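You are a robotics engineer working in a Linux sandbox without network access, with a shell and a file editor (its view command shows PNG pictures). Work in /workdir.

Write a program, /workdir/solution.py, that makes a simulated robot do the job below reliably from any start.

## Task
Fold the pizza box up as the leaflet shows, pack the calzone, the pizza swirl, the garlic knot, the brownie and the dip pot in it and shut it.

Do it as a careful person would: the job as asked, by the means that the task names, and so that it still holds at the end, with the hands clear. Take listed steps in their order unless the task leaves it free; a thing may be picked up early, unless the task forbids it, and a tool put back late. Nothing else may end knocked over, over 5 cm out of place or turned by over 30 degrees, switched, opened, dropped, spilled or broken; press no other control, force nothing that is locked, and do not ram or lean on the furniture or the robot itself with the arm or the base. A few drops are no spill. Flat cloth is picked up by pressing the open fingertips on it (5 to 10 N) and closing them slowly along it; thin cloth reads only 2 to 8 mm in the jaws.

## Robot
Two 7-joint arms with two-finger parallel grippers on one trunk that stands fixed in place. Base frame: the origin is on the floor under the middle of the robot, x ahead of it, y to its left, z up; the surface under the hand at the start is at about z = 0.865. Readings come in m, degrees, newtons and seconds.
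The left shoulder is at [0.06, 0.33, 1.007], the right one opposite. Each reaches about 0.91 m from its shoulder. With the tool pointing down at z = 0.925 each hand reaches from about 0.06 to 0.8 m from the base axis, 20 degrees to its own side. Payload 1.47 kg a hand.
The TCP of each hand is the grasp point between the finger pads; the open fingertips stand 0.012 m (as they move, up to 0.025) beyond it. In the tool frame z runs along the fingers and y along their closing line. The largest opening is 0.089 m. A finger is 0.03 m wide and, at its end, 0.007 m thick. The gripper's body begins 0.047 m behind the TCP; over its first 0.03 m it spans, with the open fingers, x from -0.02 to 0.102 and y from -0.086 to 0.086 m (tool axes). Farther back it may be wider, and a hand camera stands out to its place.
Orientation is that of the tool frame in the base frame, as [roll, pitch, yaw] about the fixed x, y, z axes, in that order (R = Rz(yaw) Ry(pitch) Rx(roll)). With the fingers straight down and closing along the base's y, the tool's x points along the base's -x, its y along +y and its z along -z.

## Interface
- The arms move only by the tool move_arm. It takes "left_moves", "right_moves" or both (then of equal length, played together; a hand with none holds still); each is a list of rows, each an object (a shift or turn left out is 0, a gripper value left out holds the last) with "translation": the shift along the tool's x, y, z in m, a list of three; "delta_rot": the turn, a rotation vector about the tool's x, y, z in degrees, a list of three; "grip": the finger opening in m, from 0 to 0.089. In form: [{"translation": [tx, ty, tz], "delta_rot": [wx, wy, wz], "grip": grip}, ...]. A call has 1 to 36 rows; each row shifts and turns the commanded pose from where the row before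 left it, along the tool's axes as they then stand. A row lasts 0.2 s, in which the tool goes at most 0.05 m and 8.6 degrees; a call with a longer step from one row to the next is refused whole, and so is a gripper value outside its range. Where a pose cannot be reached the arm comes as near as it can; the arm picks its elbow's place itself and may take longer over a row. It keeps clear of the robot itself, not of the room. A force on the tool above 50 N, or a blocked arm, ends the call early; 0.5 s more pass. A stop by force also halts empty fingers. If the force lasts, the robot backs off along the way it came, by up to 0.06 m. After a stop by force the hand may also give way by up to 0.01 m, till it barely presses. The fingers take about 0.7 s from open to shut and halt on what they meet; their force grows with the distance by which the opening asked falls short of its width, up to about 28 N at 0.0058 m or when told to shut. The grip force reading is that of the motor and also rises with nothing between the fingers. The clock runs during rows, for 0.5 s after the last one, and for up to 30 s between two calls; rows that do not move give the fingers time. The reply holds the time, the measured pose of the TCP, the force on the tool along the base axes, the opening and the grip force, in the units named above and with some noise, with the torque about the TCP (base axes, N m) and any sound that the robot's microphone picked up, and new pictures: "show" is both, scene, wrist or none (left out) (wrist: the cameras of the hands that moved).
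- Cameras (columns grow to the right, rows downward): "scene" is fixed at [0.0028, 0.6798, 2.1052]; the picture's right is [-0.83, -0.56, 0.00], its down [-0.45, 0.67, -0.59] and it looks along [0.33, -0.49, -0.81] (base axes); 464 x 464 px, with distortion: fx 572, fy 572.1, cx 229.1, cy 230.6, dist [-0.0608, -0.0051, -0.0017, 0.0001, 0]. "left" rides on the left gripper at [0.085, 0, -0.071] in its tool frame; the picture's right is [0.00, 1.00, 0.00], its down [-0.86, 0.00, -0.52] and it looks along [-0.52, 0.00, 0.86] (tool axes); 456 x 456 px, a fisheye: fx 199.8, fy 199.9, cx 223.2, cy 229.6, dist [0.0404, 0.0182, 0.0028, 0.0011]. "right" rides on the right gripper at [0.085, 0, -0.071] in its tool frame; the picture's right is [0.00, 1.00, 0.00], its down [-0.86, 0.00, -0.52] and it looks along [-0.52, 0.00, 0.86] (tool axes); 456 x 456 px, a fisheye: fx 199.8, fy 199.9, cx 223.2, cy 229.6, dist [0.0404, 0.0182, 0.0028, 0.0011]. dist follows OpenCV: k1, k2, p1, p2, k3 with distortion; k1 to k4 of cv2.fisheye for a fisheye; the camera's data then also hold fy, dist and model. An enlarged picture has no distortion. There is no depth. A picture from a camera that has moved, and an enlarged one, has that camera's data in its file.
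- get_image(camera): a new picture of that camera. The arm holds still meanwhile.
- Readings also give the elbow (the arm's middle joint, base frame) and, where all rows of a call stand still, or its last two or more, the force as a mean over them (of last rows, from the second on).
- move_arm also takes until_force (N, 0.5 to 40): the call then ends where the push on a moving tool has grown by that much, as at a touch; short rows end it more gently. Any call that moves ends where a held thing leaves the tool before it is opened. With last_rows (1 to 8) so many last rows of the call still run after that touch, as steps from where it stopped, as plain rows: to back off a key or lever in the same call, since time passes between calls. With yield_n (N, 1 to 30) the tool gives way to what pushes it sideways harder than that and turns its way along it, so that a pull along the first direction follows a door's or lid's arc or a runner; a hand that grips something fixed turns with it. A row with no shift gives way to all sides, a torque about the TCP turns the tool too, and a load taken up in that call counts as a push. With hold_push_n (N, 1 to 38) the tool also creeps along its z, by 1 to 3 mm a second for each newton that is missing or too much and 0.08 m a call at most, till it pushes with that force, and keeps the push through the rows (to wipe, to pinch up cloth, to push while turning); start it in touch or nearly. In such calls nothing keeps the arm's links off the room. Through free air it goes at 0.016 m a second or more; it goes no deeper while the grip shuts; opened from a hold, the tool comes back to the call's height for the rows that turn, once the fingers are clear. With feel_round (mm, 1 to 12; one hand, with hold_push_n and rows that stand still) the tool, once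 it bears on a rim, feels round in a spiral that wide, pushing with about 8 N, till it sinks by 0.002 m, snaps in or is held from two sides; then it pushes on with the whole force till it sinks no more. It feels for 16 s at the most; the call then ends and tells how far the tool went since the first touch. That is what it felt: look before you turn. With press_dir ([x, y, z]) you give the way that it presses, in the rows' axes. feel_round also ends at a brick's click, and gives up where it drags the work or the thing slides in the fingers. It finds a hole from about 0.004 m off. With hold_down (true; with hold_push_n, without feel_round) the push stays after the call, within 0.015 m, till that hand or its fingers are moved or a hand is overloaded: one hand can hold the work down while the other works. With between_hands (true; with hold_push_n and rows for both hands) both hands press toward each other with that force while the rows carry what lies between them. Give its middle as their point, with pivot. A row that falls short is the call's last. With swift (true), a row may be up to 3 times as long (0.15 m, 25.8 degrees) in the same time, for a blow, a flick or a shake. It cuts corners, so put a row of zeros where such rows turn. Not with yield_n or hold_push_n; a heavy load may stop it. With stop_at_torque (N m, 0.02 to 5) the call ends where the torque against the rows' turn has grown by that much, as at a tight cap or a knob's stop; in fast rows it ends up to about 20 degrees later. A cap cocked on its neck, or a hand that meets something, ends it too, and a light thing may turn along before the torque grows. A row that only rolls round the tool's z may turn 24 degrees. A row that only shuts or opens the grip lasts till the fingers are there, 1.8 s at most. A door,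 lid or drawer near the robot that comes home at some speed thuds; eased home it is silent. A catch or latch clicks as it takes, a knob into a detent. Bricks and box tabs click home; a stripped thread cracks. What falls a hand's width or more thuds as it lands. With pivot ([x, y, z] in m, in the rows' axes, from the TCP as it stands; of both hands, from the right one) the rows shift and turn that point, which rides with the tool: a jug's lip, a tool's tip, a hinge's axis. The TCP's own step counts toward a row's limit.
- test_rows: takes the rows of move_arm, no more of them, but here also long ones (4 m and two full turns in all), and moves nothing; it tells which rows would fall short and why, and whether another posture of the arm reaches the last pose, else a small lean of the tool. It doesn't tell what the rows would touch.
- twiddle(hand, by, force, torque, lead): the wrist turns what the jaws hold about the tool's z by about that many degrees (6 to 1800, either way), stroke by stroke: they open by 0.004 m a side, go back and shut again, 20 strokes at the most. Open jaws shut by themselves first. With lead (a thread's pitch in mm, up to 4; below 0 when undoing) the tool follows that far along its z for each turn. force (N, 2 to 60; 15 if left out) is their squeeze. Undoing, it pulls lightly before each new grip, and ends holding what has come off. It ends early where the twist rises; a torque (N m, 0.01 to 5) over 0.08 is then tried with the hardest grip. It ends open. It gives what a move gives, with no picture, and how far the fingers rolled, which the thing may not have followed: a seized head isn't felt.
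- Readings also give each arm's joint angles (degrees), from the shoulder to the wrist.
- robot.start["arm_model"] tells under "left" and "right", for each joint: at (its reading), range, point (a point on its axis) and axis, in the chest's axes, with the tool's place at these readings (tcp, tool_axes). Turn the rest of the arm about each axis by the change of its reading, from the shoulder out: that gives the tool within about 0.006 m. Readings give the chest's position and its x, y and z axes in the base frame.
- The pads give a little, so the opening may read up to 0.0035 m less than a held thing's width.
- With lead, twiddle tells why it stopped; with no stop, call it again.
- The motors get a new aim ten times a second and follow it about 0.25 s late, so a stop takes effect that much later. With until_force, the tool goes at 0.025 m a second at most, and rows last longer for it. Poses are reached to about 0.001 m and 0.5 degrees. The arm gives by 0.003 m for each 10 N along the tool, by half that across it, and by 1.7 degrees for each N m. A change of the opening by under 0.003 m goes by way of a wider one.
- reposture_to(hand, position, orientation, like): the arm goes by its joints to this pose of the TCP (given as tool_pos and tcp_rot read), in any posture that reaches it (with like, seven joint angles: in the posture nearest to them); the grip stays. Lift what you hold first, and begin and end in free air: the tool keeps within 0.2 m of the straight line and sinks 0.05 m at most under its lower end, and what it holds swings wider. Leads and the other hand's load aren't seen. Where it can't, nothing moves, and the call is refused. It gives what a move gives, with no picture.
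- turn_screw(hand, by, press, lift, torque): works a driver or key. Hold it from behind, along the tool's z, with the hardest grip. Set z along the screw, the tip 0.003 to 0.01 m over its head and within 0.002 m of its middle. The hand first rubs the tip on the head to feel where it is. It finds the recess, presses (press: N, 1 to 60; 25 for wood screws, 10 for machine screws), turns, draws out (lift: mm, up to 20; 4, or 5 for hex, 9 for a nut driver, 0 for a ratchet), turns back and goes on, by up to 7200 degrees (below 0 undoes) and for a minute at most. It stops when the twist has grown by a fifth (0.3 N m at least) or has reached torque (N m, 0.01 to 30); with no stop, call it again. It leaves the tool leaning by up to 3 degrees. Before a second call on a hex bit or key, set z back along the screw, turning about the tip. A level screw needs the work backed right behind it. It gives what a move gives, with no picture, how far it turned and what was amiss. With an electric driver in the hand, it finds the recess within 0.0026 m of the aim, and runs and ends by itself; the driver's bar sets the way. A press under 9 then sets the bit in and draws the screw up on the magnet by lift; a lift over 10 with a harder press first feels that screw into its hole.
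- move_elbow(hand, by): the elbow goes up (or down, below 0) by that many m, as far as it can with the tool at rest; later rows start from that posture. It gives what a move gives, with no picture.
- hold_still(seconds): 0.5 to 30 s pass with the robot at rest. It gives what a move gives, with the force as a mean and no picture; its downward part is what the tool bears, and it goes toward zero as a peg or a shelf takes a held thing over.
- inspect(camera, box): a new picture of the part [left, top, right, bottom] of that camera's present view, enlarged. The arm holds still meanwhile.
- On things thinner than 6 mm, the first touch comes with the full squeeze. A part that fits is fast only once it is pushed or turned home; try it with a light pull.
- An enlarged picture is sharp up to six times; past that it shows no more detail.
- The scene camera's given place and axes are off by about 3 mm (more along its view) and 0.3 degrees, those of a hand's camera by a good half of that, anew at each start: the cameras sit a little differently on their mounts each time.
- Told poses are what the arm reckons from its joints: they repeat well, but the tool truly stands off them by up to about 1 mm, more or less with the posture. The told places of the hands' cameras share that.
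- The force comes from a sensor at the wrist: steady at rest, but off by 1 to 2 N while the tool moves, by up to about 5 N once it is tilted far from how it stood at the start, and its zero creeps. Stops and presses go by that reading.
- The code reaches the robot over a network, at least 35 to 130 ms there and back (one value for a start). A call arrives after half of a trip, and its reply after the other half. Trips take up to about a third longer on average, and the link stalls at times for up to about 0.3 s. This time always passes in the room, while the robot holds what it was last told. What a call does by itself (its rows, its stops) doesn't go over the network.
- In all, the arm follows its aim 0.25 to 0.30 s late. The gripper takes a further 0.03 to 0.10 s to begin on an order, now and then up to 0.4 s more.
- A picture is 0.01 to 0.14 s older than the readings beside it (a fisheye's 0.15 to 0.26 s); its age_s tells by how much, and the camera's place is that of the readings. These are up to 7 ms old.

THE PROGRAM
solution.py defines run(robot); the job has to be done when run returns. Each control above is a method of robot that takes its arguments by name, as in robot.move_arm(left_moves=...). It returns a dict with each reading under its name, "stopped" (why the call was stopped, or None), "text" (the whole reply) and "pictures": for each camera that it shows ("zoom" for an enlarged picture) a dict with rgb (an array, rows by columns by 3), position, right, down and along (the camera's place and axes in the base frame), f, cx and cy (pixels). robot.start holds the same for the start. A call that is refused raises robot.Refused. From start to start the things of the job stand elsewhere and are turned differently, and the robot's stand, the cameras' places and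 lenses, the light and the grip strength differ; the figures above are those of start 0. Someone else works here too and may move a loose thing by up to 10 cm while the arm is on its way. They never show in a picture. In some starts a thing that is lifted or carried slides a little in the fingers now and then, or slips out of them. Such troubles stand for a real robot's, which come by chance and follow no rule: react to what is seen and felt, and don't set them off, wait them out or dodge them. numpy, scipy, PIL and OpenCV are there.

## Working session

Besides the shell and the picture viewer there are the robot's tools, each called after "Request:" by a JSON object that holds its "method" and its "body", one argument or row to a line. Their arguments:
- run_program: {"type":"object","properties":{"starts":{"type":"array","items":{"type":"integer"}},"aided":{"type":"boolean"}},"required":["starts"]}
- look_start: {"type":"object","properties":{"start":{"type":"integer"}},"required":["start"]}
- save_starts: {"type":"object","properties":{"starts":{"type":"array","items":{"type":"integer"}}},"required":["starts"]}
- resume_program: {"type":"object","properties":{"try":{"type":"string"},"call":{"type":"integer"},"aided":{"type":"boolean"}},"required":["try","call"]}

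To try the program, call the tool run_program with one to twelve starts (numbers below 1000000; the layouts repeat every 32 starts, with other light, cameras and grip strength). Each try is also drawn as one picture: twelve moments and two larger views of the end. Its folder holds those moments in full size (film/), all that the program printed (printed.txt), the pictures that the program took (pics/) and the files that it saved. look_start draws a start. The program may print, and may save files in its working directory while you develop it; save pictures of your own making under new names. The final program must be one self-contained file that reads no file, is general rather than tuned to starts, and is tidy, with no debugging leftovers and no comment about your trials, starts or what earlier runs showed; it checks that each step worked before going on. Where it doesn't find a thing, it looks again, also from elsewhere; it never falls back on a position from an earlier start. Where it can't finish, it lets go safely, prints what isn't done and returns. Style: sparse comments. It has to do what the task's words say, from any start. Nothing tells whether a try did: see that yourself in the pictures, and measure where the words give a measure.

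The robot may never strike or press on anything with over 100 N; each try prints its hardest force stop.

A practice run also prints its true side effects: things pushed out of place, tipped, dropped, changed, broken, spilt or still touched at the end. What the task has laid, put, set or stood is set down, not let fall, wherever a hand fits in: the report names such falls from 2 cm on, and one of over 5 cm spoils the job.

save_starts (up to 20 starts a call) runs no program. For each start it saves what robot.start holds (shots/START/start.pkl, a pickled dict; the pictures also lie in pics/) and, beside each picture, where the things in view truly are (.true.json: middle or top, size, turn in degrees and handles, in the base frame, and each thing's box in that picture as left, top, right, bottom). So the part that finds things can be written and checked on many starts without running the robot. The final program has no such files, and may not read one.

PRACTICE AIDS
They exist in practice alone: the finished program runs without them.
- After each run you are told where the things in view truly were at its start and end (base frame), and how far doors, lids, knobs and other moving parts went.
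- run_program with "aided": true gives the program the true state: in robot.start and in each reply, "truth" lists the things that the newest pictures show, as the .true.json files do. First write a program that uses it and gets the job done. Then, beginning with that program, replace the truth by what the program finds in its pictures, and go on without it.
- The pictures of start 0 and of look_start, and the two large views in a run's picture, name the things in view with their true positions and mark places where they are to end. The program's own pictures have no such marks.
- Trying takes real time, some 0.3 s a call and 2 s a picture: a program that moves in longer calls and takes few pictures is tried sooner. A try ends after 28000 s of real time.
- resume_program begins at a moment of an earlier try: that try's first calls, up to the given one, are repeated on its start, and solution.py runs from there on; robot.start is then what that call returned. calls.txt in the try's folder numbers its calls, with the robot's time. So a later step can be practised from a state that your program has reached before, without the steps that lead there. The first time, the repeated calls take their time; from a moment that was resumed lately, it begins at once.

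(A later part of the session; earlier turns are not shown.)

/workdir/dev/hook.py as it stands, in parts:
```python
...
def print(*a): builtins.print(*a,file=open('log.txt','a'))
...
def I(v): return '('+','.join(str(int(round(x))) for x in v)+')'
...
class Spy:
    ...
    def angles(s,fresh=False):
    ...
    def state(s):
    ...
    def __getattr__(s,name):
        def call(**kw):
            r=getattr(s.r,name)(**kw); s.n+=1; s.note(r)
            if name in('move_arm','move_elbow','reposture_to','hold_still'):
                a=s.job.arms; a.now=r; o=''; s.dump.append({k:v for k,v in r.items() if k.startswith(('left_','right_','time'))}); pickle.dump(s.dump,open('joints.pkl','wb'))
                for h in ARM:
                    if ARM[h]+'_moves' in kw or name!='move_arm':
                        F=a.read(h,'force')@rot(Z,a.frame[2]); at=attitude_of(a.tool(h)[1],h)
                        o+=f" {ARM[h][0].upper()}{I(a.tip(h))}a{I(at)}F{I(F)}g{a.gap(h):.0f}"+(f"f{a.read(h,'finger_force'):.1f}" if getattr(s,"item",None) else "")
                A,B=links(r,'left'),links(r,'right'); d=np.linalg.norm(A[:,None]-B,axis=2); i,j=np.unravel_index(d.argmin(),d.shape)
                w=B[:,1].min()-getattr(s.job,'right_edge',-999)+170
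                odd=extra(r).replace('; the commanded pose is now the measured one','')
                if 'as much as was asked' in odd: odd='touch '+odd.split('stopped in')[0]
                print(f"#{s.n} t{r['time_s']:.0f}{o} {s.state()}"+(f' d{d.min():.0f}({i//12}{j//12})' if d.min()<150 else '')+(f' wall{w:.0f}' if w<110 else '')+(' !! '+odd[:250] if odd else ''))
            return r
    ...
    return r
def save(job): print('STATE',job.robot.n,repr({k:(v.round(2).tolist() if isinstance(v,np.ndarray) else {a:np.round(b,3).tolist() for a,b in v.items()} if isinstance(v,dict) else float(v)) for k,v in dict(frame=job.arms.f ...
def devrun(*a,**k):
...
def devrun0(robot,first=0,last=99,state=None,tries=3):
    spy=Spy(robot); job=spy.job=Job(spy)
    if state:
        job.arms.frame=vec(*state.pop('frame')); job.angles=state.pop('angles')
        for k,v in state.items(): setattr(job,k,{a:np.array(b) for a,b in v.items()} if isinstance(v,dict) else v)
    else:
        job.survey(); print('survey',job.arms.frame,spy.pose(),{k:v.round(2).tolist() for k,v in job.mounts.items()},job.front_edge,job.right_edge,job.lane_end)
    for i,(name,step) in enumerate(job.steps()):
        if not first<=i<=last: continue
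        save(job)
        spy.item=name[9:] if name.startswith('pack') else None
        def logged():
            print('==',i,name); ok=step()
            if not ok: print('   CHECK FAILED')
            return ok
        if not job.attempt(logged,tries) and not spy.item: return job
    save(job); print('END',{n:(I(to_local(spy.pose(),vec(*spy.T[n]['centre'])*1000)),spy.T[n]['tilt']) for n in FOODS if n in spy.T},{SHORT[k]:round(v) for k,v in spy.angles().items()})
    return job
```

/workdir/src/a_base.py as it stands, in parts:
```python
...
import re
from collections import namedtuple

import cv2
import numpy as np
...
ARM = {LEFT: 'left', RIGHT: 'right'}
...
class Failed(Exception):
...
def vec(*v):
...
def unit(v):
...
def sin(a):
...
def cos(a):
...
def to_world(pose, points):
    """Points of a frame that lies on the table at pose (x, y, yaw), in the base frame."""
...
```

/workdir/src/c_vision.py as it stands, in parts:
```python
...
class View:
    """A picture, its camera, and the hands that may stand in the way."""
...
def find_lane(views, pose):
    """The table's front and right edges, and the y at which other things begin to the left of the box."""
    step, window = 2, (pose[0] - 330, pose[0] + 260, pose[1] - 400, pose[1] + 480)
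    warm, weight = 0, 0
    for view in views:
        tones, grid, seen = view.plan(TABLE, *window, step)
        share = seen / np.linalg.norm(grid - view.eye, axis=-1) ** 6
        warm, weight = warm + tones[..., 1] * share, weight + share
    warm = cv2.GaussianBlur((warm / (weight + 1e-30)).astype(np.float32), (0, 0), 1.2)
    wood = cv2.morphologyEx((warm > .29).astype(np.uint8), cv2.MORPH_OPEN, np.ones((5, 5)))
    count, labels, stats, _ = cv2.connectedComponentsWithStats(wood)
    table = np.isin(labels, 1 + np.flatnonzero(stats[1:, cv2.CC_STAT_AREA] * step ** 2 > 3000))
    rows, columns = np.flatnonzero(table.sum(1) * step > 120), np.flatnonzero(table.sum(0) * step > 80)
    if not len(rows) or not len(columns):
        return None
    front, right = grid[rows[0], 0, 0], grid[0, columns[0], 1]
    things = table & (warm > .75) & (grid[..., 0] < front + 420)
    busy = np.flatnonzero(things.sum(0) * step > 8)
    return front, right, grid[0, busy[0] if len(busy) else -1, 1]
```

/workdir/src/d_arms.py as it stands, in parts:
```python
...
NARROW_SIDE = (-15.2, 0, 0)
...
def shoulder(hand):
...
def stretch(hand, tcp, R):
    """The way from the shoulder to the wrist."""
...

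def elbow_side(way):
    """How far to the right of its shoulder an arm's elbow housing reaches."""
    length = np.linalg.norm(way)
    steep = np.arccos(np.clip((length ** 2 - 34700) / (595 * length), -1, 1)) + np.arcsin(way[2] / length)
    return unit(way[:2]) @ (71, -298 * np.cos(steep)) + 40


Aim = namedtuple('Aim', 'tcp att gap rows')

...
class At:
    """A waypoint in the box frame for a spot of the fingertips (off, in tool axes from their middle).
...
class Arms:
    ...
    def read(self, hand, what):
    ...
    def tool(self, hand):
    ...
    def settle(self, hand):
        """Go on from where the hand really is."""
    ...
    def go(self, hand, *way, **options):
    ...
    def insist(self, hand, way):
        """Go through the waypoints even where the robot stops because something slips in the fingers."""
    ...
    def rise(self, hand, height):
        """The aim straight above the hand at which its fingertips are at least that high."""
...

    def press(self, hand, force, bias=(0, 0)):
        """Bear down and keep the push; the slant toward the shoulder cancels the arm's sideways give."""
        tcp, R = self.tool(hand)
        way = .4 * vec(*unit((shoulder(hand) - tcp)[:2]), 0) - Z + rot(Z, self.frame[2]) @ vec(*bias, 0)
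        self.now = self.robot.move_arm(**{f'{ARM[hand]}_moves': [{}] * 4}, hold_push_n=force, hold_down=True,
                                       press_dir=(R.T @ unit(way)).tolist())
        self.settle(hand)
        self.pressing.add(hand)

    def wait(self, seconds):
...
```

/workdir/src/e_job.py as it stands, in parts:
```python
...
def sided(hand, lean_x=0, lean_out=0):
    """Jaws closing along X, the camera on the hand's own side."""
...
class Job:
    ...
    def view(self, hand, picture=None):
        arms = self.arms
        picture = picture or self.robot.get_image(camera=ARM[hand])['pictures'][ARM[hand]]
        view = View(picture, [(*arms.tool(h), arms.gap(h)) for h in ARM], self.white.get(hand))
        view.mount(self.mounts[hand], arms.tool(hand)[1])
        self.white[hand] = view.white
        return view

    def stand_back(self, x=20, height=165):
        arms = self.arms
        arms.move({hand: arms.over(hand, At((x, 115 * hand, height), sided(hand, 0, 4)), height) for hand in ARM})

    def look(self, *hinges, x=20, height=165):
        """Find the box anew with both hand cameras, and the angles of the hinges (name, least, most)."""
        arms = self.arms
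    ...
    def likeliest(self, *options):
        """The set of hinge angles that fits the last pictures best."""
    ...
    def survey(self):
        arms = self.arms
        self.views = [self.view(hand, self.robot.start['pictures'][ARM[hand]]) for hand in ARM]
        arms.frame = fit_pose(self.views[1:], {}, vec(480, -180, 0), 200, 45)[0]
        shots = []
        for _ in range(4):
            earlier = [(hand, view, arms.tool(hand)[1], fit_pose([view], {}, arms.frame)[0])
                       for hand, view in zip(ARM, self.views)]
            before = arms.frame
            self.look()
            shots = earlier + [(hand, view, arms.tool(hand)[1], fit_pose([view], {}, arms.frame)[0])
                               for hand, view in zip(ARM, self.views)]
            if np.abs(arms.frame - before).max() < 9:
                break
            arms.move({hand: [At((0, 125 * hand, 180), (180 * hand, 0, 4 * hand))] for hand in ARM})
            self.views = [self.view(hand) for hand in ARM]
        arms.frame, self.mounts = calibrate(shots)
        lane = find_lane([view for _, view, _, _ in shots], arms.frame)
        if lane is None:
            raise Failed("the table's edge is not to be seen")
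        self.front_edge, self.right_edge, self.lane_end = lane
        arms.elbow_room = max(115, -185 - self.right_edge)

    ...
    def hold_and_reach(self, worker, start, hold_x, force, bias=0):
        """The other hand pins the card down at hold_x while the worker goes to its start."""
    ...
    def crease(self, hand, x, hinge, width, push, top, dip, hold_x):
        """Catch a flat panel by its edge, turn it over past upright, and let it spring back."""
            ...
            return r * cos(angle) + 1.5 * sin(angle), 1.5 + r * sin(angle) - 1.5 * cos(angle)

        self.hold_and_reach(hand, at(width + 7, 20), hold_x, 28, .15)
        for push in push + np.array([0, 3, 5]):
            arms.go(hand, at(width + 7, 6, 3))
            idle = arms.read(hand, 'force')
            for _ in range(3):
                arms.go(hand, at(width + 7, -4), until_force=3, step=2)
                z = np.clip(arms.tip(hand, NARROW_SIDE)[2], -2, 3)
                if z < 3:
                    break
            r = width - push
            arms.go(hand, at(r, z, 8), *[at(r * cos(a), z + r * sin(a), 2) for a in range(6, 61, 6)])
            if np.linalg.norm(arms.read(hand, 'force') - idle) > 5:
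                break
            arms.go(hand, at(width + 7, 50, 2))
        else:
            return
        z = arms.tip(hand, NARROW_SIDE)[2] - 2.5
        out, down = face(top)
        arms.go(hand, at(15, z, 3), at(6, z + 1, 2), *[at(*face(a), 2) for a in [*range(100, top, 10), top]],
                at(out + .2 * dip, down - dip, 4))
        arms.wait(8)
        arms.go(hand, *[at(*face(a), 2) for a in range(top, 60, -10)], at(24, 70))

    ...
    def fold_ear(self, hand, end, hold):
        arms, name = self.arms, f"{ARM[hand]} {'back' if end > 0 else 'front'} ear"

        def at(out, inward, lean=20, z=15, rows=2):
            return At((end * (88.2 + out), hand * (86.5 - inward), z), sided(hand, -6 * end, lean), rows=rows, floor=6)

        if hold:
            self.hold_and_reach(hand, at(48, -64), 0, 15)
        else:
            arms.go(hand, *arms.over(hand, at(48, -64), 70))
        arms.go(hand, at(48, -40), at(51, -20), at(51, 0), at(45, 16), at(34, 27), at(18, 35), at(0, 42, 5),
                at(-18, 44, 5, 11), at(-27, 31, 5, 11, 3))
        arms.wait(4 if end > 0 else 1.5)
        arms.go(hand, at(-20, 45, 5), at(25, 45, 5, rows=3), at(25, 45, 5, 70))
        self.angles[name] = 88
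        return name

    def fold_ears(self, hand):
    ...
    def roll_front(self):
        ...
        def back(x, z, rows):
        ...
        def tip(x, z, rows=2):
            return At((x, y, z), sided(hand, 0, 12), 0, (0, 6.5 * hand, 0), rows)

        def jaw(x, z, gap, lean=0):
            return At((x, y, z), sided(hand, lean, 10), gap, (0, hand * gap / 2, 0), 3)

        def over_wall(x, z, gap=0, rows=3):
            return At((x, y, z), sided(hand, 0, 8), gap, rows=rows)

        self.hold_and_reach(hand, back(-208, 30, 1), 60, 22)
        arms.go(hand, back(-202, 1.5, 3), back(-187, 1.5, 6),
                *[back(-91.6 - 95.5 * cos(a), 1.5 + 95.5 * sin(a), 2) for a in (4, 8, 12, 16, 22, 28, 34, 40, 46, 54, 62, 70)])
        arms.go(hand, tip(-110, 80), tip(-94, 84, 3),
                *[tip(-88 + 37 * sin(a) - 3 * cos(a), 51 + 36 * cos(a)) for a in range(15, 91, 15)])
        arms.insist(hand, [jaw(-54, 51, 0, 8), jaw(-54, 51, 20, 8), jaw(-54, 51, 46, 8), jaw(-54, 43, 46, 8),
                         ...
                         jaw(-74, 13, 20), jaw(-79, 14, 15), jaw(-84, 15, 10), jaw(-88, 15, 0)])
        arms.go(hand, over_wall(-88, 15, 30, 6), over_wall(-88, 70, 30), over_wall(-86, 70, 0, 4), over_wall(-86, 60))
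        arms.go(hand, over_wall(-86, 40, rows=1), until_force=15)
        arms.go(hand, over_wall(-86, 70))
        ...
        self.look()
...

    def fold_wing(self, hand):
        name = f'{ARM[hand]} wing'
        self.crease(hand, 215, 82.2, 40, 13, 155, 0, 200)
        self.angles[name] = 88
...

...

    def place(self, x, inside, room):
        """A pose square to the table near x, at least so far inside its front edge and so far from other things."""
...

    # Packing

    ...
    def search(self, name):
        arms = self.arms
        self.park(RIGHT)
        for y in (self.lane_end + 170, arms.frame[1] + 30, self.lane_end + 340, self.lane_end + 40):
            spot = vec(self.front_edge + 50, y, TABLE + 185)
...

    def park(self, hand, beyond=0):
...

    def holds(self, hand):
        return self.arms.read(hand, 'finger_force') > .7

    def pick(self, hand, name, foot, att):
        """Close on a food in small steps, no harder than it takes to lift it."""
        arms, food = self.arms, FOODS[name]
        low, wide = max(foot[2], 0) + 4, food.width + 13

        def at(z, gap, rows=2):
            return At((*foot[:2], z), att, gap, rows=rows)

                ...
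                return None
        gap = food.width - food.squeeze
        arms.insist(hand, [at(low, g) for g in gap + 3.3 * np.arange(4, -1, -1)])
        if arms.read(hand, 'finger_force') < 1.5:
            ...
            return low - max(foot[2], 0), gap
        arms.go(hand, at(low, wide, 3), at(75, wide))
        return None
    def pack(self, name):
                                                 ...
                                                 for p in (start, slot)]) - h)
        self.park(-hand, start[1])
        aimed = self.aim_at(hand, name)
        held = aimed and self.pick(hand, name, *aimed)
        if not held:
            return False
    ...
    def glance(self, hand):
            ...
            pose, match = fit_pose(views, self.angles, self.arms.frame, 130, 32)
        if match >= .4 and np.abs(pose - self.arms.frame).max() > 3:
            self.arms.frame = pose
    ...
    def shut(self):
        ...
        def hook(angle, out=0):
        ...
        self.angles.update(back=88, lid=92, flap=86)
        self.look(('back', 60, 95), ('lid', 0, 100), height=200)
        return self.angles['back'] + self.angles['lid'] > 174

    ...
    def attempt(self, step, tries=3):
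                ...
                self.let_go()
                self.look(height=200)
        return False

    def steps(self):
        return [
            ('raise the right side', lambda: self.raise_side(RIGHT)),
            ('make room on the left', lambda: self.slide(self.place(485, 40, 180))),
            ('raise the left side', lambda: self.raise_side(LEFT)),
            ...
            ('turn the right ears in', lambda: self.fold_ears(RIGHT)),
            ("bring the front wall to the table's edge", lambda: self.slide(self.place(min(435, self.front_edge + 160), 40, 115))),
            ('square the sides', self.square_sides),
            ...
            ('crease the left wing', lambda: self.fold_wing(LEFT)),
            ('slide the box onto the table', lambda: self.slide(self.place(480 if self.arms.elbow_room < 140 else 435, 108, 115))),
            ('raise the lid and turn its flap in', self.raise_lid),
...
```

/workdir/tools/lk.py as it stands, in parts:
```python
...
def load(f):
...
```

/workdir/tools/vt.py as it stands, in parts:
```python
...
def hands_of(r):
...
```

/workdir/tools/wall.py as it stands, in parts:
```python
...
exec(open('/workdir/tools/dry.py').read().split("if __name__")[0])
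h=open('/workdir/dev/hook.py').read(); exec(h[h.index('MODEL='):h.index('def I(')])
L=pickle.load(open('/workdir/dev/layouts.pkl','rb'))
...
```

View /workdir/view/j.png

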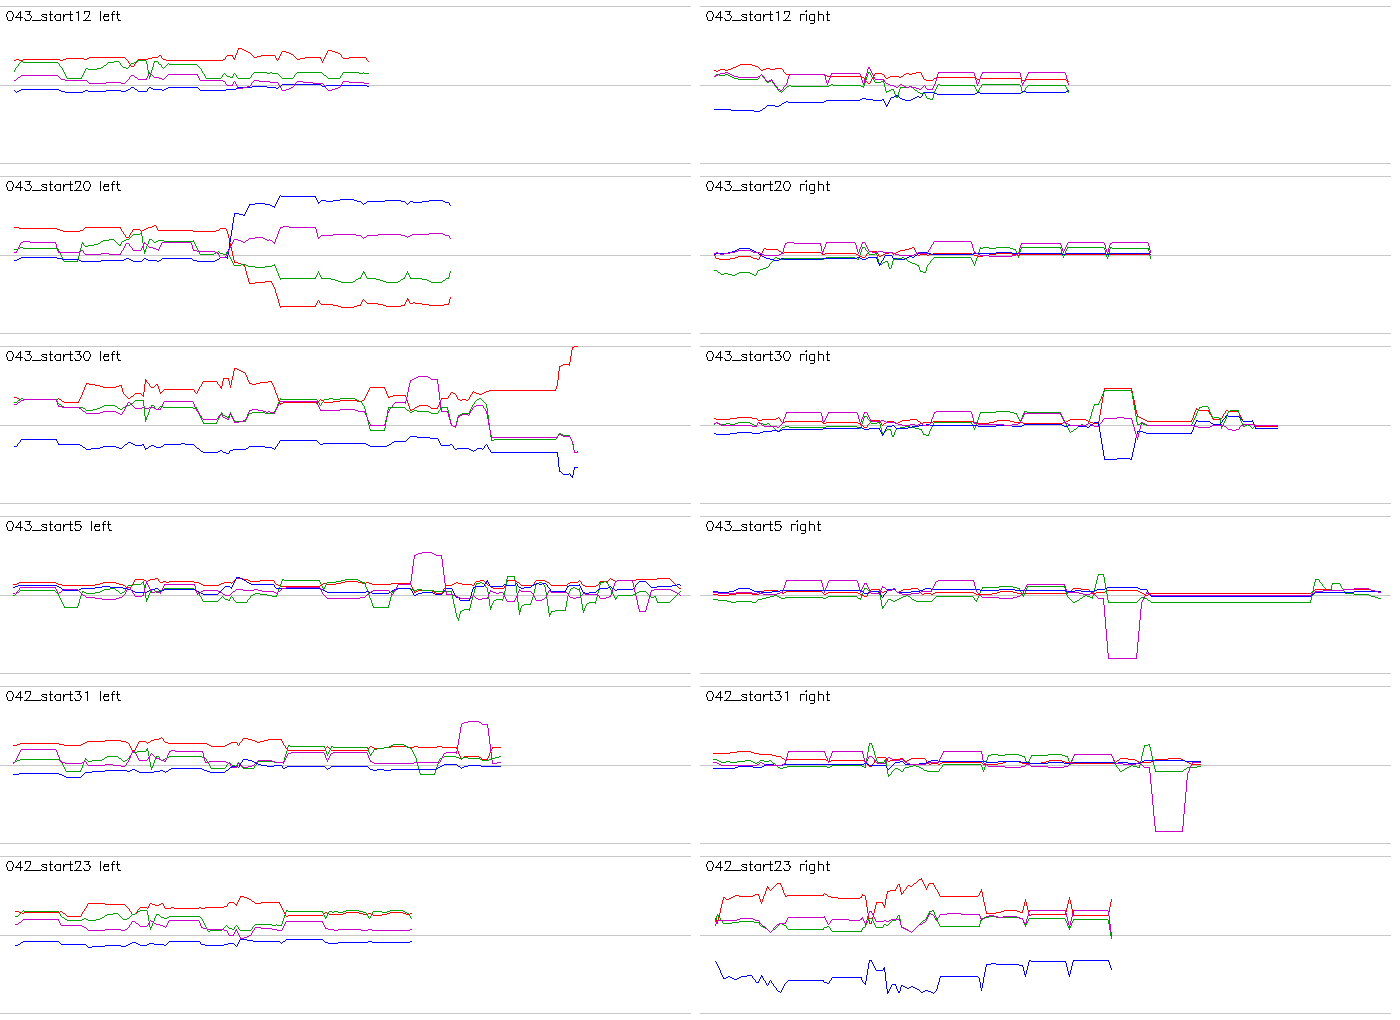

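```bash
cd /workdir && python3 - <<'E'
s=open('src/d_arms.py').read()
old=s[s.index("def elbow_side"):s.index("Aim = namedtuple")]
new='''def elbow_rise(way):
    """How steeply the upper arm stands while the elbow is straight above that way."""
    length = np.linalg.norm(way)
    return np.degrees(np.arccos(np.clip((length ** 2 - 34700) / (595 * length), -1, 1)) + np.arcsin(way[2] / length))


def elbow_side(way):
    """How far to the right of its shoulder the elbow's housing reaches."""
    return unit(way[:2]) @ (71, -298 * cos(elbow_rise(way))) + 40


'''
s=s.replace(old,new)
s=s.replace('''    def press(self, hand''','''    def unwind(self, hand):
        """Put the elbow back on top; left alone, the shoulder's joints wind up against each other."""
        joints, way = self.read(hand, 'joint angles'), stretch(hand, *self.tool(hand))
        if abs(joints[2]) > 14:
            joints[:5] = -hand * np.degrees(np.arctan2(way[1], way[0])), 80 - elbow_rise(way), 0, joints[3], 0
            with suppress(self.robot.Refused):
                self.now = self.robot.reposture_to(hand=ARM[hand], position=self.read(hand, 'tool_pos').tolist(),
                                                   orientation=self.read(hand, 'tcp_rot').tolist(), like=joints.tolist())
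            self.settle(hand)

    def press(self, hand''')
open('src/d_arms.py','w').write(s)
s=open('src/a_base.py').read()
s=s.replace("from collections import namedtuple\n","from collections import namedtuple\nfrom contextlib import suppress\n")
open('src/a_base.py','w').write(s)

s=open('src/c_vision.py').read()
s=s.replace('''"""The table's front and right edges, and the y at which other things begin to the left of the box."""''','''"""The table's front and right edges, and points (x, y) of the other things on it."""''')
old=s[s.index("    things = table & (warm > .75)"):]
new='''    things = table & (warm > .75) & (grid[..., 0] < front + 480)
    return front, right, grid[cv2.morphologyEx(things.astype(np.uint8), cv2.MORPH_OPEN, np.ones((4, 4))) > 0][:, :2]
'''
s=s.replace(old,new)
open('src/c_vision.py','w').write(s)

s=open('src/e_job.py').read()
s=s.replace("self.front_edge, self.right_edge, self.lane_end = lane","self.front_edge, self.right_edge, self.things = lane")
s=s.replace("""height), sided(hand, 0, 4)), height) for hand in ARM})
""","""height), sided(hand, 0, 4)), height) for hand in ARM})
        for hand in ARM:
            arms.unwind(hand)
""")
old=s[s.index("    def place(self"):s.index("    # Packing")]
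new='''    def place(self, x, inside, *needs):
        """A pose square to the table near x, at least so far inside its front edge.

        For each need (from X, to X, Y) nothing else stands nearer than Y on the box's left.
        """
        x = np.clip(x, self.front_edge + inside, self.front_edge + 225)
        ahead, aside = (self.things - (x, 0)).T
        free = [aside[(ahead > first) & (ahead < last)].min(initial=np.inf) - room for first, last, room in needs]
        return vec(x, min(max(-175, self.right_edge + 200), *free), 0)

'''
s=s.replace(old,new)
s=s.replace("self.place(485, 40, 180)","self.place(485, 40, (-170, 170, 180), (170, 360, 135))")
s=s.replace("self.place(min(435, self.front_edge + 160), 40, 115)","self.place(min(435, self.front_edge + 160), 40, (-200, 360, 120), (175, 225, 170))")
s=s.replace("else 435, 108, 115)","else 435, 108, (-110, 360, 115))")
s=s.replace("for y in (self.lane_end + 170, arms.frame[1] + 30, self.lane_end + 340, self.lane_end + 40):","lane_end = self.things[:, 1].min(initial=arms.frame[1] + 400)\n        for y in (lane_end + 170, arms.frame[1] + 30, lane_end + 340, lane_end + 40):")
s=s.replace("self.crease(hand, 215, 82.2, 40, 13, 155, 0, 200)","self.crease(hand, 202, 82.2, 40, 13, 166, 0, 195)")
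s=s.replace("""        self.angles[name] = 88
        self.look((name, 0, 120), x=110)
        return self.angles[name] > 80""","""        self.angles[name] = 94
        self.look((name, 0, 120), x=110)
        return self.angles[name] > 87""")
s=s.replace("""        arms = self.arms

        def at(out, z, rows=1):
            return At((x, hand * (hinge + out), z), sided(hand, -6), 0, NARROW_SIDE, rows)
""","""        arms = self.arms
        far = np.linalg.norm((to_world(arms.frame, (x, hand * (hinge + width), 0)) - shoulder(hand))[:2])

        def at(out, z, rows=1):
            return At((x, hand * (hinge + out), z), sided(hand, np.interp(far, (690, 780), (-6, -28))), 0, NARROW_SIDE, rows)
""")
s=s.replace("""                z = np.clip(arms.tip(hand, NARROW_SIDE)[2], -2, 3)
                if z < 3:
                    break
""","""                z = arms.tip(hand, NARROW_SIDE)[2]
                if z < 3:
                    break
            else:
                raise Failed('something lies under the finger')
""")
# packing
old=s[s.index("    def holds(self, hand):"):s.index("    def pick(self")]
new='''    def holds(self, hand):
        """Whether the fingers squeeze something; a weak reading is taken again."""
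        forces = [self.arms.read(hand, 'finger_force')]
        while len(forces) < 3 and np.mean(forces) < 1.2:
            self.arms.wait(.5)
            forces.append(self.arms.read(hand, 'finger_force'))
        return np.mean(forces) > .5

'''
s=s.replace(old,new)
old=s[s.index("        gap = food.width - food.squeeze\n"):s.index("        arms.go(hand, at(low, wide, 3), at(75, wide))")]
new='''        for gap in food.width - food.squeeze + 3.3 * np.arange(4, -2, -1):
            arms.go(hand, at(low, gap))
            if gap < food.width - food.squeeze + 1 and self.holds(hand):
                return low - max(foot[2], 0), gap
'''
s=s.replace(old,new)
s=s.replace("        self.park(-hand, start[1])\n","        self.park(-hand, start[1])\n        arms.go(hand, arms.rise(hand, 125))\n        arms.unwind(hand)\n")
s=s.replace("if match >= .4 and np.abs(pose - self.arms.frame).max() > 3:","if match >= .4 and np.abs(pose - self.arms.frame).max() > 7:")
# roll
old=s[s.index("        self.hold_and_reach(hand, back(-208, 30, 1), 60, 22)"):s.index("        arms.go(hand, over_wall(-88, 15, 30, 6)")]
new='''        if self.angles.get('front', 0) < 25:
            self.hold_and_reach(hand, back(-208, 30, 1), 60, 22)
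            arms.go(hand, back(-202, 1.5, 3), back(-187, 1.5, 6),
                    *[back(-91.6 - 95.5 * cos(a), 1.5 + 95.5 * sin(a), 2) for a in (4, 8, 12, 16, 22, 28, 34, 40, 46, 54, 62, 70)])
            arms.go(hand, tip(-110, 80), tip(-94, 84, 3),
                    *[tip(-88 + 37 * sin(a) - 3 * cos(a), 51 + 36 * cos(a)) for a in range(15, 91, 15)])
            arms.insist(hand, [jaw(-52, 51, gap, 8) for gap in (0, 25, 52)])
        else:
            self.hold_and_reach(hand, jaw(-85, 110, 85, -36), 60, 22)
            arms.insist(hand, [jaw(x, z, 85, -36) for x, z in ((-85, 72), (-55, 74), (-30, 76))] + [jaw(-48, 60, 60, -30)])
        arms.insist(hand, [jaw(*pose) for pose in (
            (-52, 50, 52, -22), (-52, 42, 50, -22), (-53, 32, 48, -22), (-57, 23, 42, -16), (-63, 16, 33, -7), (-66, 12, 29),
            (-70, 12, 24), (-74, 13, 20), (-79, 14, 15), (-84, 15, 10), (-88, 15, 0))])
'''
s=s.replace(old,new)
s=s.replace("arms.go(hand, over_wall(-88, 15, 30, 6), over_wall(-88, 70, 30), over_wall(-86, 70, 0, 4), over_wall(-86, 60))","arms.insist(hand, [over_wall(-88, 15, 30, 6), over_wall(-88, 70, 30), over_wall(-86, 70, 0, 4), over_wall(-86, 60)])")
s=s.replace("""        self.look(('back', 60, 95), ('lid', 0, 100), height=200)
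        return self.angles['back'] + self.angles['lid'] > 174""","""        self.look(height=200)
        ajar = [dict(back=back, lid=lid, flap=50) for back, lid in ((80, 86), (64, 83), (55, 50), (42, 20), (30, 0))]
        self.angles.update(self.likeliest(dict(back=88), *ajar))
        return self.angles['back'] == 88""")
open('src/e_job.py','w').write(s)

s=open('dev/hook.py').read()
s=s.replace("right_edge=job.right_edge,lane_end=job.lane_end).items()}))","right_edge=job.right_edge,things=np.array([[x,job.things[np.abs(job.things[:,0]-x)<=5,1].min()] for x in np.arange(200,1000,10) if (np.abs(job.things[:,0]-x)<=5).any()])).items()}))")
s=s.replace("job.right_edge,job.lane_end)","job.right_edge,job.things[:,1].min())")
s=s.replace("        for k,v in state.items(): setattr(job,k,{a:np.array(b) for a,b in v.items()} if isinstance(v,dict) else v)","        if 'lane_end' in state: l=state.pop('lane_end'); state['things']=[[x,l] for x in range(200,1000,10)]\n        for k,v in state.items(): setattr(job,k,{a:np.array(b) for a,b in v.items()} if isinstance(v,dict) else np.array(v) if isinstance(v,list) else v)\n        job.arms.elbow_room=max(115,-185-job.right_edge)")
s=s.replace("""+(' !! '+odd[:250] if odd else ''))""","""+(' !! '+odd[:250] if odd else '')+(' REPOSTURE '+I(kw['like'])+I(r[kw['hand']+'_joint angles']) if name=='reposture_to' else ''))""")
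open('dev/hook.py','w').write(s)
E
cat > /tmp/t.py <<'E'
exec(open('/workdir/tools/vt.py').read())
L=pickle.load(open('/workdir/dev/layouts.pkl','rb')); out={}
for i in range(32):
    s=pickle.load(open(f'/workdir/shots/{i}/start.pkl','rb')); hs=hands_of(s)
    V=[View(s['pictures'][h],hs) for h in ('left','right')]
    f,r,t=find_lane(V,L[i][0]); out[i]=t
    print(i,round(L[i][3]),[int(t[np.abs(t[:,0]-f-x)<=25,1].min(initial=999)-r) for x in range(25,480,50)])
pickle.dump(out,open('/workdir/dev/things.pkl','wb'))
E
python3 /tmp/t.py
```

```text
0 101 [554, 522, 534, 534, 546, 454, 452, 450, 448, 1344]
1 73 [1348, 432, 428, 424, 424, 452, 444, 442, 442, 1348]
2 -43 [520, 408, 412, 420, 426, 448, 440, 436, 436, 436]
3 -33 [436, 434, 422, 418, 438, 450, 448, 446, 444, 1448]
4 -10 [1451, 506, 508, 512, 510, 452, 450, 446, 444, 1451]
5 72 [372, 374, 374, 374, 1297, 446, 442, 440, 438, 438]
6 -26 [428, 428, 432, 434, 436, 452, 452, 448, 446, 446]
7 93 [1352, 460, 458, 458, 456, 450, 450, 448, 448, 1352]
8 77 [458, 446, 426, 426, 552, 440, 440, 446, 446, 438]
9 140 [450, 452, 450, 452, 1303, 458, 448, 446, 444, 444]
10 13 [578, 412, 414, 426, 438, 448, 448, 446, 444, 444]
11 -65 [388, 386, 382, 382, 544, 442, 442, 440, 440, 1444]
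12 -138 [520, 364, 364, 376, 400, 404, 446, 444, 442, 1499]
13 -13 [616, 392, 398, 402, 400, 450, 446, 446, 446, 1402]
14 12 [414, 410, 406, 408, 410, 444, 442, 440, 438, 1391]
15 -24 [450, 446, 436, 430, 432, 446, 446, 442, 442, 1451]
16 -67 [412, 404, 392, 384, 400, 446, 444, 442, 440, 440]
17 30 [1349, 396, 386, 382, 382, 448, 448, 446, 1349, 1349]
18 46 [578, 466, 466, 484, 506, 448, 448, 446, 444, 1397]
19 45 [402, 402, 400, 396, 398, 446, 444, 442, 1348, 1348]
20 -60 [1499, 448, 446, 444, 442, 446, 446, 448, 1499, 1499]
21 -53 [598, 588, 578, 574, 574, 446, 444, 442, 442, 440]
22 -22 [382, 378, 378, 378, 382, 448, 444, 442, 442, 442]
23 -100 [684, 540, 536, 546, 554, 454, 452, 450, 448, 1547]
24 70 [1349, 432, 426, 422, 422, 442, 442, 484, 450, 450]
25 34 [402, 390, 390, 384, 390, 454, 454, 450, 440, 438]
26 -2 [580, 446, 448, 460, 472, 446, 446, 452, 450, 448]
27 -94 [1495, 412, 410, 406, 404, 444, 444, 442, 442, 1495]
28 -109 [396, 394, 390, 388, 392, 446, 444, 442, 440, 438]
29 24 [438, 434, 426, 422, 456, 446, 446, 444, 442, 1395]
30 -57 [562, 544, 524, 518, 580, 452, 450, 448, 448, 1502]
31 145 [538, 534, 520, 516, 522, 450, 450, 446, 444, 444]
```

```bash
cd /workdir && ls -la . src dev tools && wc -l src/*.py && cat mk && cat dev/hook.py
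```

```text
.:
total 128
drwxr-xr-x 11 agent agent  4096 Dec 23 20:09 .
drwxr-xr-x 22 root  root   4096 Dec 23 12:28 ..
drwxr-xr-x  2 agent agent  4096 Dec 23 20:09 __pycache__
drwxr-xr-x  2 agent agent  4096 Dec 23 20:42 dev
-rwxr-xr-x  1 agent agent   234 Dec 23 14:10 last
-rwxr-xr-x  1 agent agent   188 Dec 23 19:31 log
-rwxr-xr-x  1 agent agent   357 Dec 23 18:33 mk
drwxr-xr-x  2 agent agent  4096 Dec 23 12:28 pics
drwxr-xr-x 59 agent agent  4096 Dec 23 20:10 runs
drwxr-xr-x 34 agent agent  4096 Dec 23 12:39 shots
-rw-r--r--  1 agent agent 60688 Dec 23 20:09 solution.py
drwxr-xr-x  2 agent agent  4096 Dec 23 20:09 src
-rwxr-xr-x  1 agent agent   173 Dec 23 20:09 st
drwxr-xr-x  3 agent agent  4096 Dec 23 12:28 start0
drwxr-xr-x  2 agent agent  4096 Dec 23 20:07 tools
drwxr-xr-x  2 agent agent  4096 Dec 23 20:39 view

dev:
total 7992
drwxr-xr-x  2 agent agent    4096 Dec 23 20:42 .
drwxr-xr-x 11 agent agent    4096 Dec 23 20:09 ..
-rw-r--r--  1 agent agent     956 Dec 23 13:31 e1.py
-rw-r--r--  1 agent agent     726 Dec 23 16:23 e2.py
-rw-r--r--  1 agent agent    1272 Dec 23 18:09 e3.py
-rw-r--r--  1 agent agent    1543 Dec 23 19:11 f1.py
-rw-r--r--  1 agent agent    8283 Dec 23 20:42 hook.py
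-rw-r--r--  1 agent agent    3845 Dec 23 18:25 layouts.pkl
-rw-r--r--  1 agent agent    5780 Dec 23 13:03 lib0.py
-rw-r--r--  1 agent agent    9202 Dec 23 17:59 lib1.py
-rw-r--r--  1 agent agent    6204 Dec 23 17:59 steps.py
-rw-r--r--  1 agent agent 8114106 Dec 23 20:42 things.pkl

src:
total 80
drwxr-xr-x  2 agent agent  4096 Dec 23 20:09 .
drwxr-xr-x 11 agent agent  4096 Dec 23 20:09 ..
-rw-r--r--  1 agent agent  1204 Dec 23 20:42 a_base.py
-rw-r--r--  1 agent agent  4850 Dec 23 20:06 b_model.py
-rw-r--r--  1 agent agent  9712 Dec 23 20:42 c_vision.py
-rw-r--r--  1 agent agent  4493 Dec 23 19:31 c_wfood.py
-rw-r--r--  1 agent agent  9409 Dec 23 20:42 d_arms.py
-rw-r--r--  1 agent agent 25243 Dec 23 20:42 e_job.py

tools:
total 44
drwxr-xr-x  2 agent agent 4096 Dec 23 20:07 .
drwxr-xr-x 11 agent agent 4096 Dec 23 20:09 ..
-rw-r--r--  1 agent agent 5859 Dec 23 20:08 dry.py
-rw-r--r--  1 agent agent 1289 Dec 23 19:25 ft.py
-rw-r--r--  1 agent agent  602 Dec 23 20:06 lk.py
-rw-r--r--  1 agent agent  826 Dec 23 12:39 mont.py
-rw-r--r--  1 agent agent  608 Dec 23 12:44 ortho.py
-rw-r--r--  1 agent agent 1131 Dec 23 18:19 vt.py
-rw-r--r--  1 agent agent 1068 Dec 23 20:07 wall.py
-rw-r--r--  1 agent agent  274 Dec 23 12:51 world.py
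   52 src/a_base.py
  104 src/b_model.py
  194 src/c_vision.py
   88 src/c_wfood.py
  207 src/d_arms.py
  507 src/e_job.py
 1152 total
#!/bin/bash
# ./mk 'devrun(robot,...)'  -> dev solution ; ./mk final -> final solution
cd /workdir
if [ "$1" = final ]; then cat src/[a-z]_*.py > solution.py; else
cat src/[a-y]_*.py dev/hook.py > solution.py
if [ -f "$1" ]; then cat "$1" >> solution.py; else printf 'def run(robot):\n    %s\n' "$1" >> solution.py; fi; fi
python3 -m py_compile solution.py

# ---- dev only
import pickle,builtins
def print(*a): builtins.print(*a,file=open('log.txt','a'))
np.set_printoptions(precision=1, suppress=True, linewidth=200)
SHORT={'left side':'Ls','right side':'Rs','left front ear':'LF','right front ear':'RF','left back ear':'LB','right back ear':'RB','front':'fw','rim':'wt','inner':'iw','back':'bw','lid':'lid','left wing':'Lw','right wing':'Rw','flap':'fl'}
LONG={'front':'front wall','rim':'wall top','inner':'inner wall','back':'back wall','left wing':'left lid wing','right wing':'right lid wing','flap':'lid flap'}
MODEL={'left': {'at': [64.8, -42.75, -35.4, 123.09, -23.25, 93.62, -144.33], 'point': [[0.06, 0.33, 0.0], [0.06, 0.33, 0.0], [-0.0247, 0.51, 0.2152], [0.0162, 0.4945, 0.2442], [0.308, 0.3224, 0.3368], [0.308, 0.3224, 0.3368], [0.3697, 0.2781, 0.2397]], 'axis': [[0.0, 0.0, -1.0], [0.9048, 0.4258, 0.0], [0.289, -0.6142, -0.7343], [0.5564, 0.732, -0.3932], [-0.8105, 0.5824, -0.0627], [0.5835, 0.8121, 0.0008], [-0.0001, -0.0009, 1.0]], 'tcp': [0.3697, 0.2783, 0.0899]}, 'right': {'at': [36.71, -7.2, 3.68, 98.06, 0.45, 89.27, -139.69], 'point': [[0.06, -0.33, 0.0], [0.06, -0.33, 0.0], [0.0306, -0.352, 0.2907], [0.0702, -0.3182, 0.2973], [0.3317, -0.0952, 0.3695], [0.3317, -0.0952, 0.3695], [0.3894, -0.0461, 0.2723]], 'axis': [[0.0, 0.0, 1.0],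 [-0.5978, 0.8016, 0.0], [-0.1005, -0.0749, 0.9921], [-0.6476, 0.7619, -0.008], [0.762, 0.6474, -0.0152], [-0.6475, 0.762, -0.0002], [-0.0017, -0.0018, -1.0]], 'tcp': [0.3892, -0.0464, 0.1225]}}
def I(v): return '('+','.join(str(int(round(x))) for x in v)+')'
def links(r,h):
    m=MODEL[h]; R,t=np.eye(3),np.zeros(3); P=[];ax=[]
    for at,q,p,a in zip(m['at'],r[h+'_joint angles'],m['point'],m['axis']):
        p=np.array(p); P.append(R@p+t); ax.append(R@a); Q=rot(a,q-at); t=R@(p-Q@p)+t; R=R@Q
    tcp=R@np.array(m['tcp'])+t
    pts=np.array([P[1],P[2],P[3],P[4]+ax[4]*.30,P[4],P[6]+ax[6]*.097,tcp+ax[6]*.07])*1000+vec(0,0,1007)
    return np.concatenate([np.linspace(a,b,12) for a,b in zip(pts,pts[1:])])
def extra(r):
    return ' | '.join(l for l in r['text'].split('\n') if l and not l.startswith(('left_','right_','chest','time_s','left joints allow','right joints allow','hardest press','stops so far')))
class Spy:
    "wraps the robot: logs each call with the truth"
    def __init__(s,robot):
        s.r=robot; s.start=robot.start; s.Refused=robot.Refused; s.T={}; s.fresh=set(); s.n=0; s.job=None; s.note(robot.start); s.dump=[]
    def note(s,r):
        if r.get('truth'): s.T.update({t['name']:t for t in r['truth']}); s.fresh={t['name'] for t in r['truth']}
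    def angles(s,fresh=False):
        k={n:'pizza box '+LONG.get(n,n) for n in SHORT}
        return {n:s.T[v].get('now',0) for n,v in k.items() if v in (s.fresh if fresh else s.T)}
    def pose(s):
        if 'pizza box' not in s.T: return None
        t=s.T['pizza box']; return vec(t['centre'][0]*1000,t['centre'][1]*1000,(t['yaw']+180)%180-90)
    def state(s):
        o=[f'{SHORT[n]}{a:.0f}' for n,a in s.angles(True).items() if abs(a)>.9]
        if 'pizza box' in s.fresh:
            t=s.T['pizza box']; o.append('box'+I(s.pose()-s.job.arms.frame)+(f"t{t['tilt']}" if t['tilt'] else ''))
        if getattr(s,'item',None) in s.fresh:
            t=s.T[s.item]; o.append(s.item[:3]+I(to_local(s.job.arms.frame,vec(*t['centre'])*1000))+(f"t{t['tilt']}" if t['tilt'] else ''))
        o=[x for x in o if not re.fullmatch(r'(Ls|Rs|LF|RF|LB|RB|fw|wt|iw|Lw|Rw)(8[5-9]|9[0-7])',x)]
        return ' '.join(o if not getattr(s,'item',None) else o[-2:])
    def __getattr__(s,name):
        def call(**kw):
            r=getattr(s.r,name)(**kw); s.n+=1; s.note(r)
            if name in('move_arm','move_elbow','reposture_to','hold_still'):
                a=s.job.arms; a.now=r; o=''; s.dump.append({k:v for k,v in r.items() if k.startswith(('left_','right_','time'))}); pickle.dump(s.dump,open('joints.pkl','wb'))
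                for h in ARM:
                    if ARM[h]+'_moves' in kw or name!='move_arm':
                        F=a.read(h,'force')@rot(Z,a.frame[2]); at=attitude_of(a.tool(h)[1],h)
                        o+=f" {ARM[h][0].upper()}{I(a.tip(h))}a{I(at)}F{I(F)}g{a.gap(h):.0f}"+(f"f{a.read(h,'finger_force'):.1f}" if getattr(s,"item",None) else "")
                A,B=links(r,'left'),links(r,'right'); d=np.linalg.norm(A[:,None]-B,axis=2); i,j=np.unravel_index(d.argmin(),d.shape)
                w=B[:,1].min()-getattr(s.job,'right_edge',-999)+170
                odd=extra(r).replace('; the commanded pose is now the measured one','')
                if 'as much as was asked' in odd: odd='touch '+odd.split('stopped in')[0]
                print(f"#{s.n} t{r['time_s']:.0f}{o} {s.state()}"+(f' d{d.min():.0f}({i//12}{j//12})' if d.min()<150 else '')+(f' wall{w:.0f}' if w<110 else '')+(' !! '+odd[:250] if odd else '')+(' REPOSTURE '+I(kw['like'])+I(r[kw['hand']+'_joint angles']) if name=='reposture_to' else ''))
            return r
        return call
_look=Job.look
def look(self,*a,**k):
    spy=self.robot; before=(self.arms.frame.copy(),dict(self.angles))
    try: m=_look(self,*a,**k)
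    finally:
        pickle.dump(dict(pics=[v.cam for v in self.views],hands=[v.hands for v in self.views],white=self.white,mounts=self.mounts,before=before,hinges=a,frame=self.arms.frame,angles=self.angles,tpose=spy.pose(),tangles=spy.angles(),T=spy.T),open(f'look{spy.n:03d}.pkl','wb'))
    T=spy.angles(); tp=spy.pose()
    print(f'LOOK {spy.n} {self.arms.frame} m{m:.2f} err',None if tp is None else self.arms.frame-tp,' '.join(f"{SHORT[n]}{self.angles[n]:.0f}/{T.get(n,np.nan):.0f}" for n,*_ in a))
    return m
Job.look=look
_spy=Job.spy
def spy_(self,hand,*a,**k):
    v,F=_spy(self,hand,*a,**k); T=self.robot.T
    pickle.dump(dict(pic=v.cam,hands=v.hands,white=v.white,mount=self.mounts[hand],hand=hand,T=T,a=a,k=k,frame=self.arms.frame,angles=self.angles),open(f'spy{self.robot.n:03d}.pkl','wb'))
    print('SPY',self.robot.n,*[f"{n[:3]}{f.match:.2f}"+(I(f.point[:2]-vec(*T[n]['centre'][:2])*1000) if n in T else '') for n,f in F.items()])
    return v,F
Job.spy=spy_
_aim=Job.aim_at
def aim_(self,hand,name):
    r=_aim(self,hand,name); print('AIM',r); return r
Job.aim_at=aim_
_fp=fit_pose
def fit_pose(views,angles,pose,span=12,turn=4):
    r=_fp(views,angles,pose,span,turn)
    if len(views)==1 and angles: print('GLANCE',span,r[0]-pose,f'{r[1]:.2f}')
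    return r
def save(job): print('STATE',job.robot.n,repr({k:(v.round(2).tolist() if isinstance(v,np.ndarray) else {a:np.round(b,3).tolist() for a,b in v.items()} if isinstance(v,dict) else float(v)) for k,v in dict(frame=job.arms.frame,angles=job.angles,white=job.white,mounts=job.mounts,front_edge=job.front_edge,right_edge=job.right_edge,things=np.array([[x,job.things[np.abs(job.things[:,0]-x)<=5,1].min()] for x in np.arange(200,1000,10) if (np.abs(job.things[:,0]-x)<=5).any()])).items()}))
def devrun(*a,**k):
    try: return devrun0(*a,**k)
    except Exception as e:
        import traceback; print('EXC',traceback.format_exc()[-900:])
def devrun0(robot,first=0,last=99,state=None,tries=3):
    spy=Spy(robot); job=spy.job=Job(spy)
    if state:
        job.arms.frame=vec(*state.pop('frame')); job.angles=state.pop('angles')
        if 'lane_end' in state: l=state.pop('lane_end'); state['things']=[[x,l] for x in range(200,1000,10)]
        for k,v in state.items(): setattr(job,k,{a:np.array(b) for a,b in v.items()} if isinstance(v,dict) else np.array(v) if isinstance(v,list) else v)
        job.arms.elbow_room=max(115,-185-job.right_edge)
    else:
        job.survey(); print('survey',job.arms.frame,spy.pose(),{k:v.round(2).tolist() for k,v in job.mounts.items()},job.front_edge,job.right_edge,job.things[:,1].min())
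    for i,(name,step) in enumerate(job.steps()):
        if not first<=i<=last: continue
        save(job)
        spy.item=name[9:] if name.startswith('pack') else None
        def logged():
            print('==',i,name); ok=step()
            if not ok: print('   CHECK FAILED')
            return ok
        if not job.attempt(logged,tries) and not spy.item: return job
    save(job); print('END',{n:(I(to_local(spy.pose(),vec(*spy.T[n]['centre'])*1000)),spy.T[n]['tilt']) for n in FOODS if n in spy.T},{SHORT[k]:round(v) for k,v in spy.angles().items()})
    return job
```

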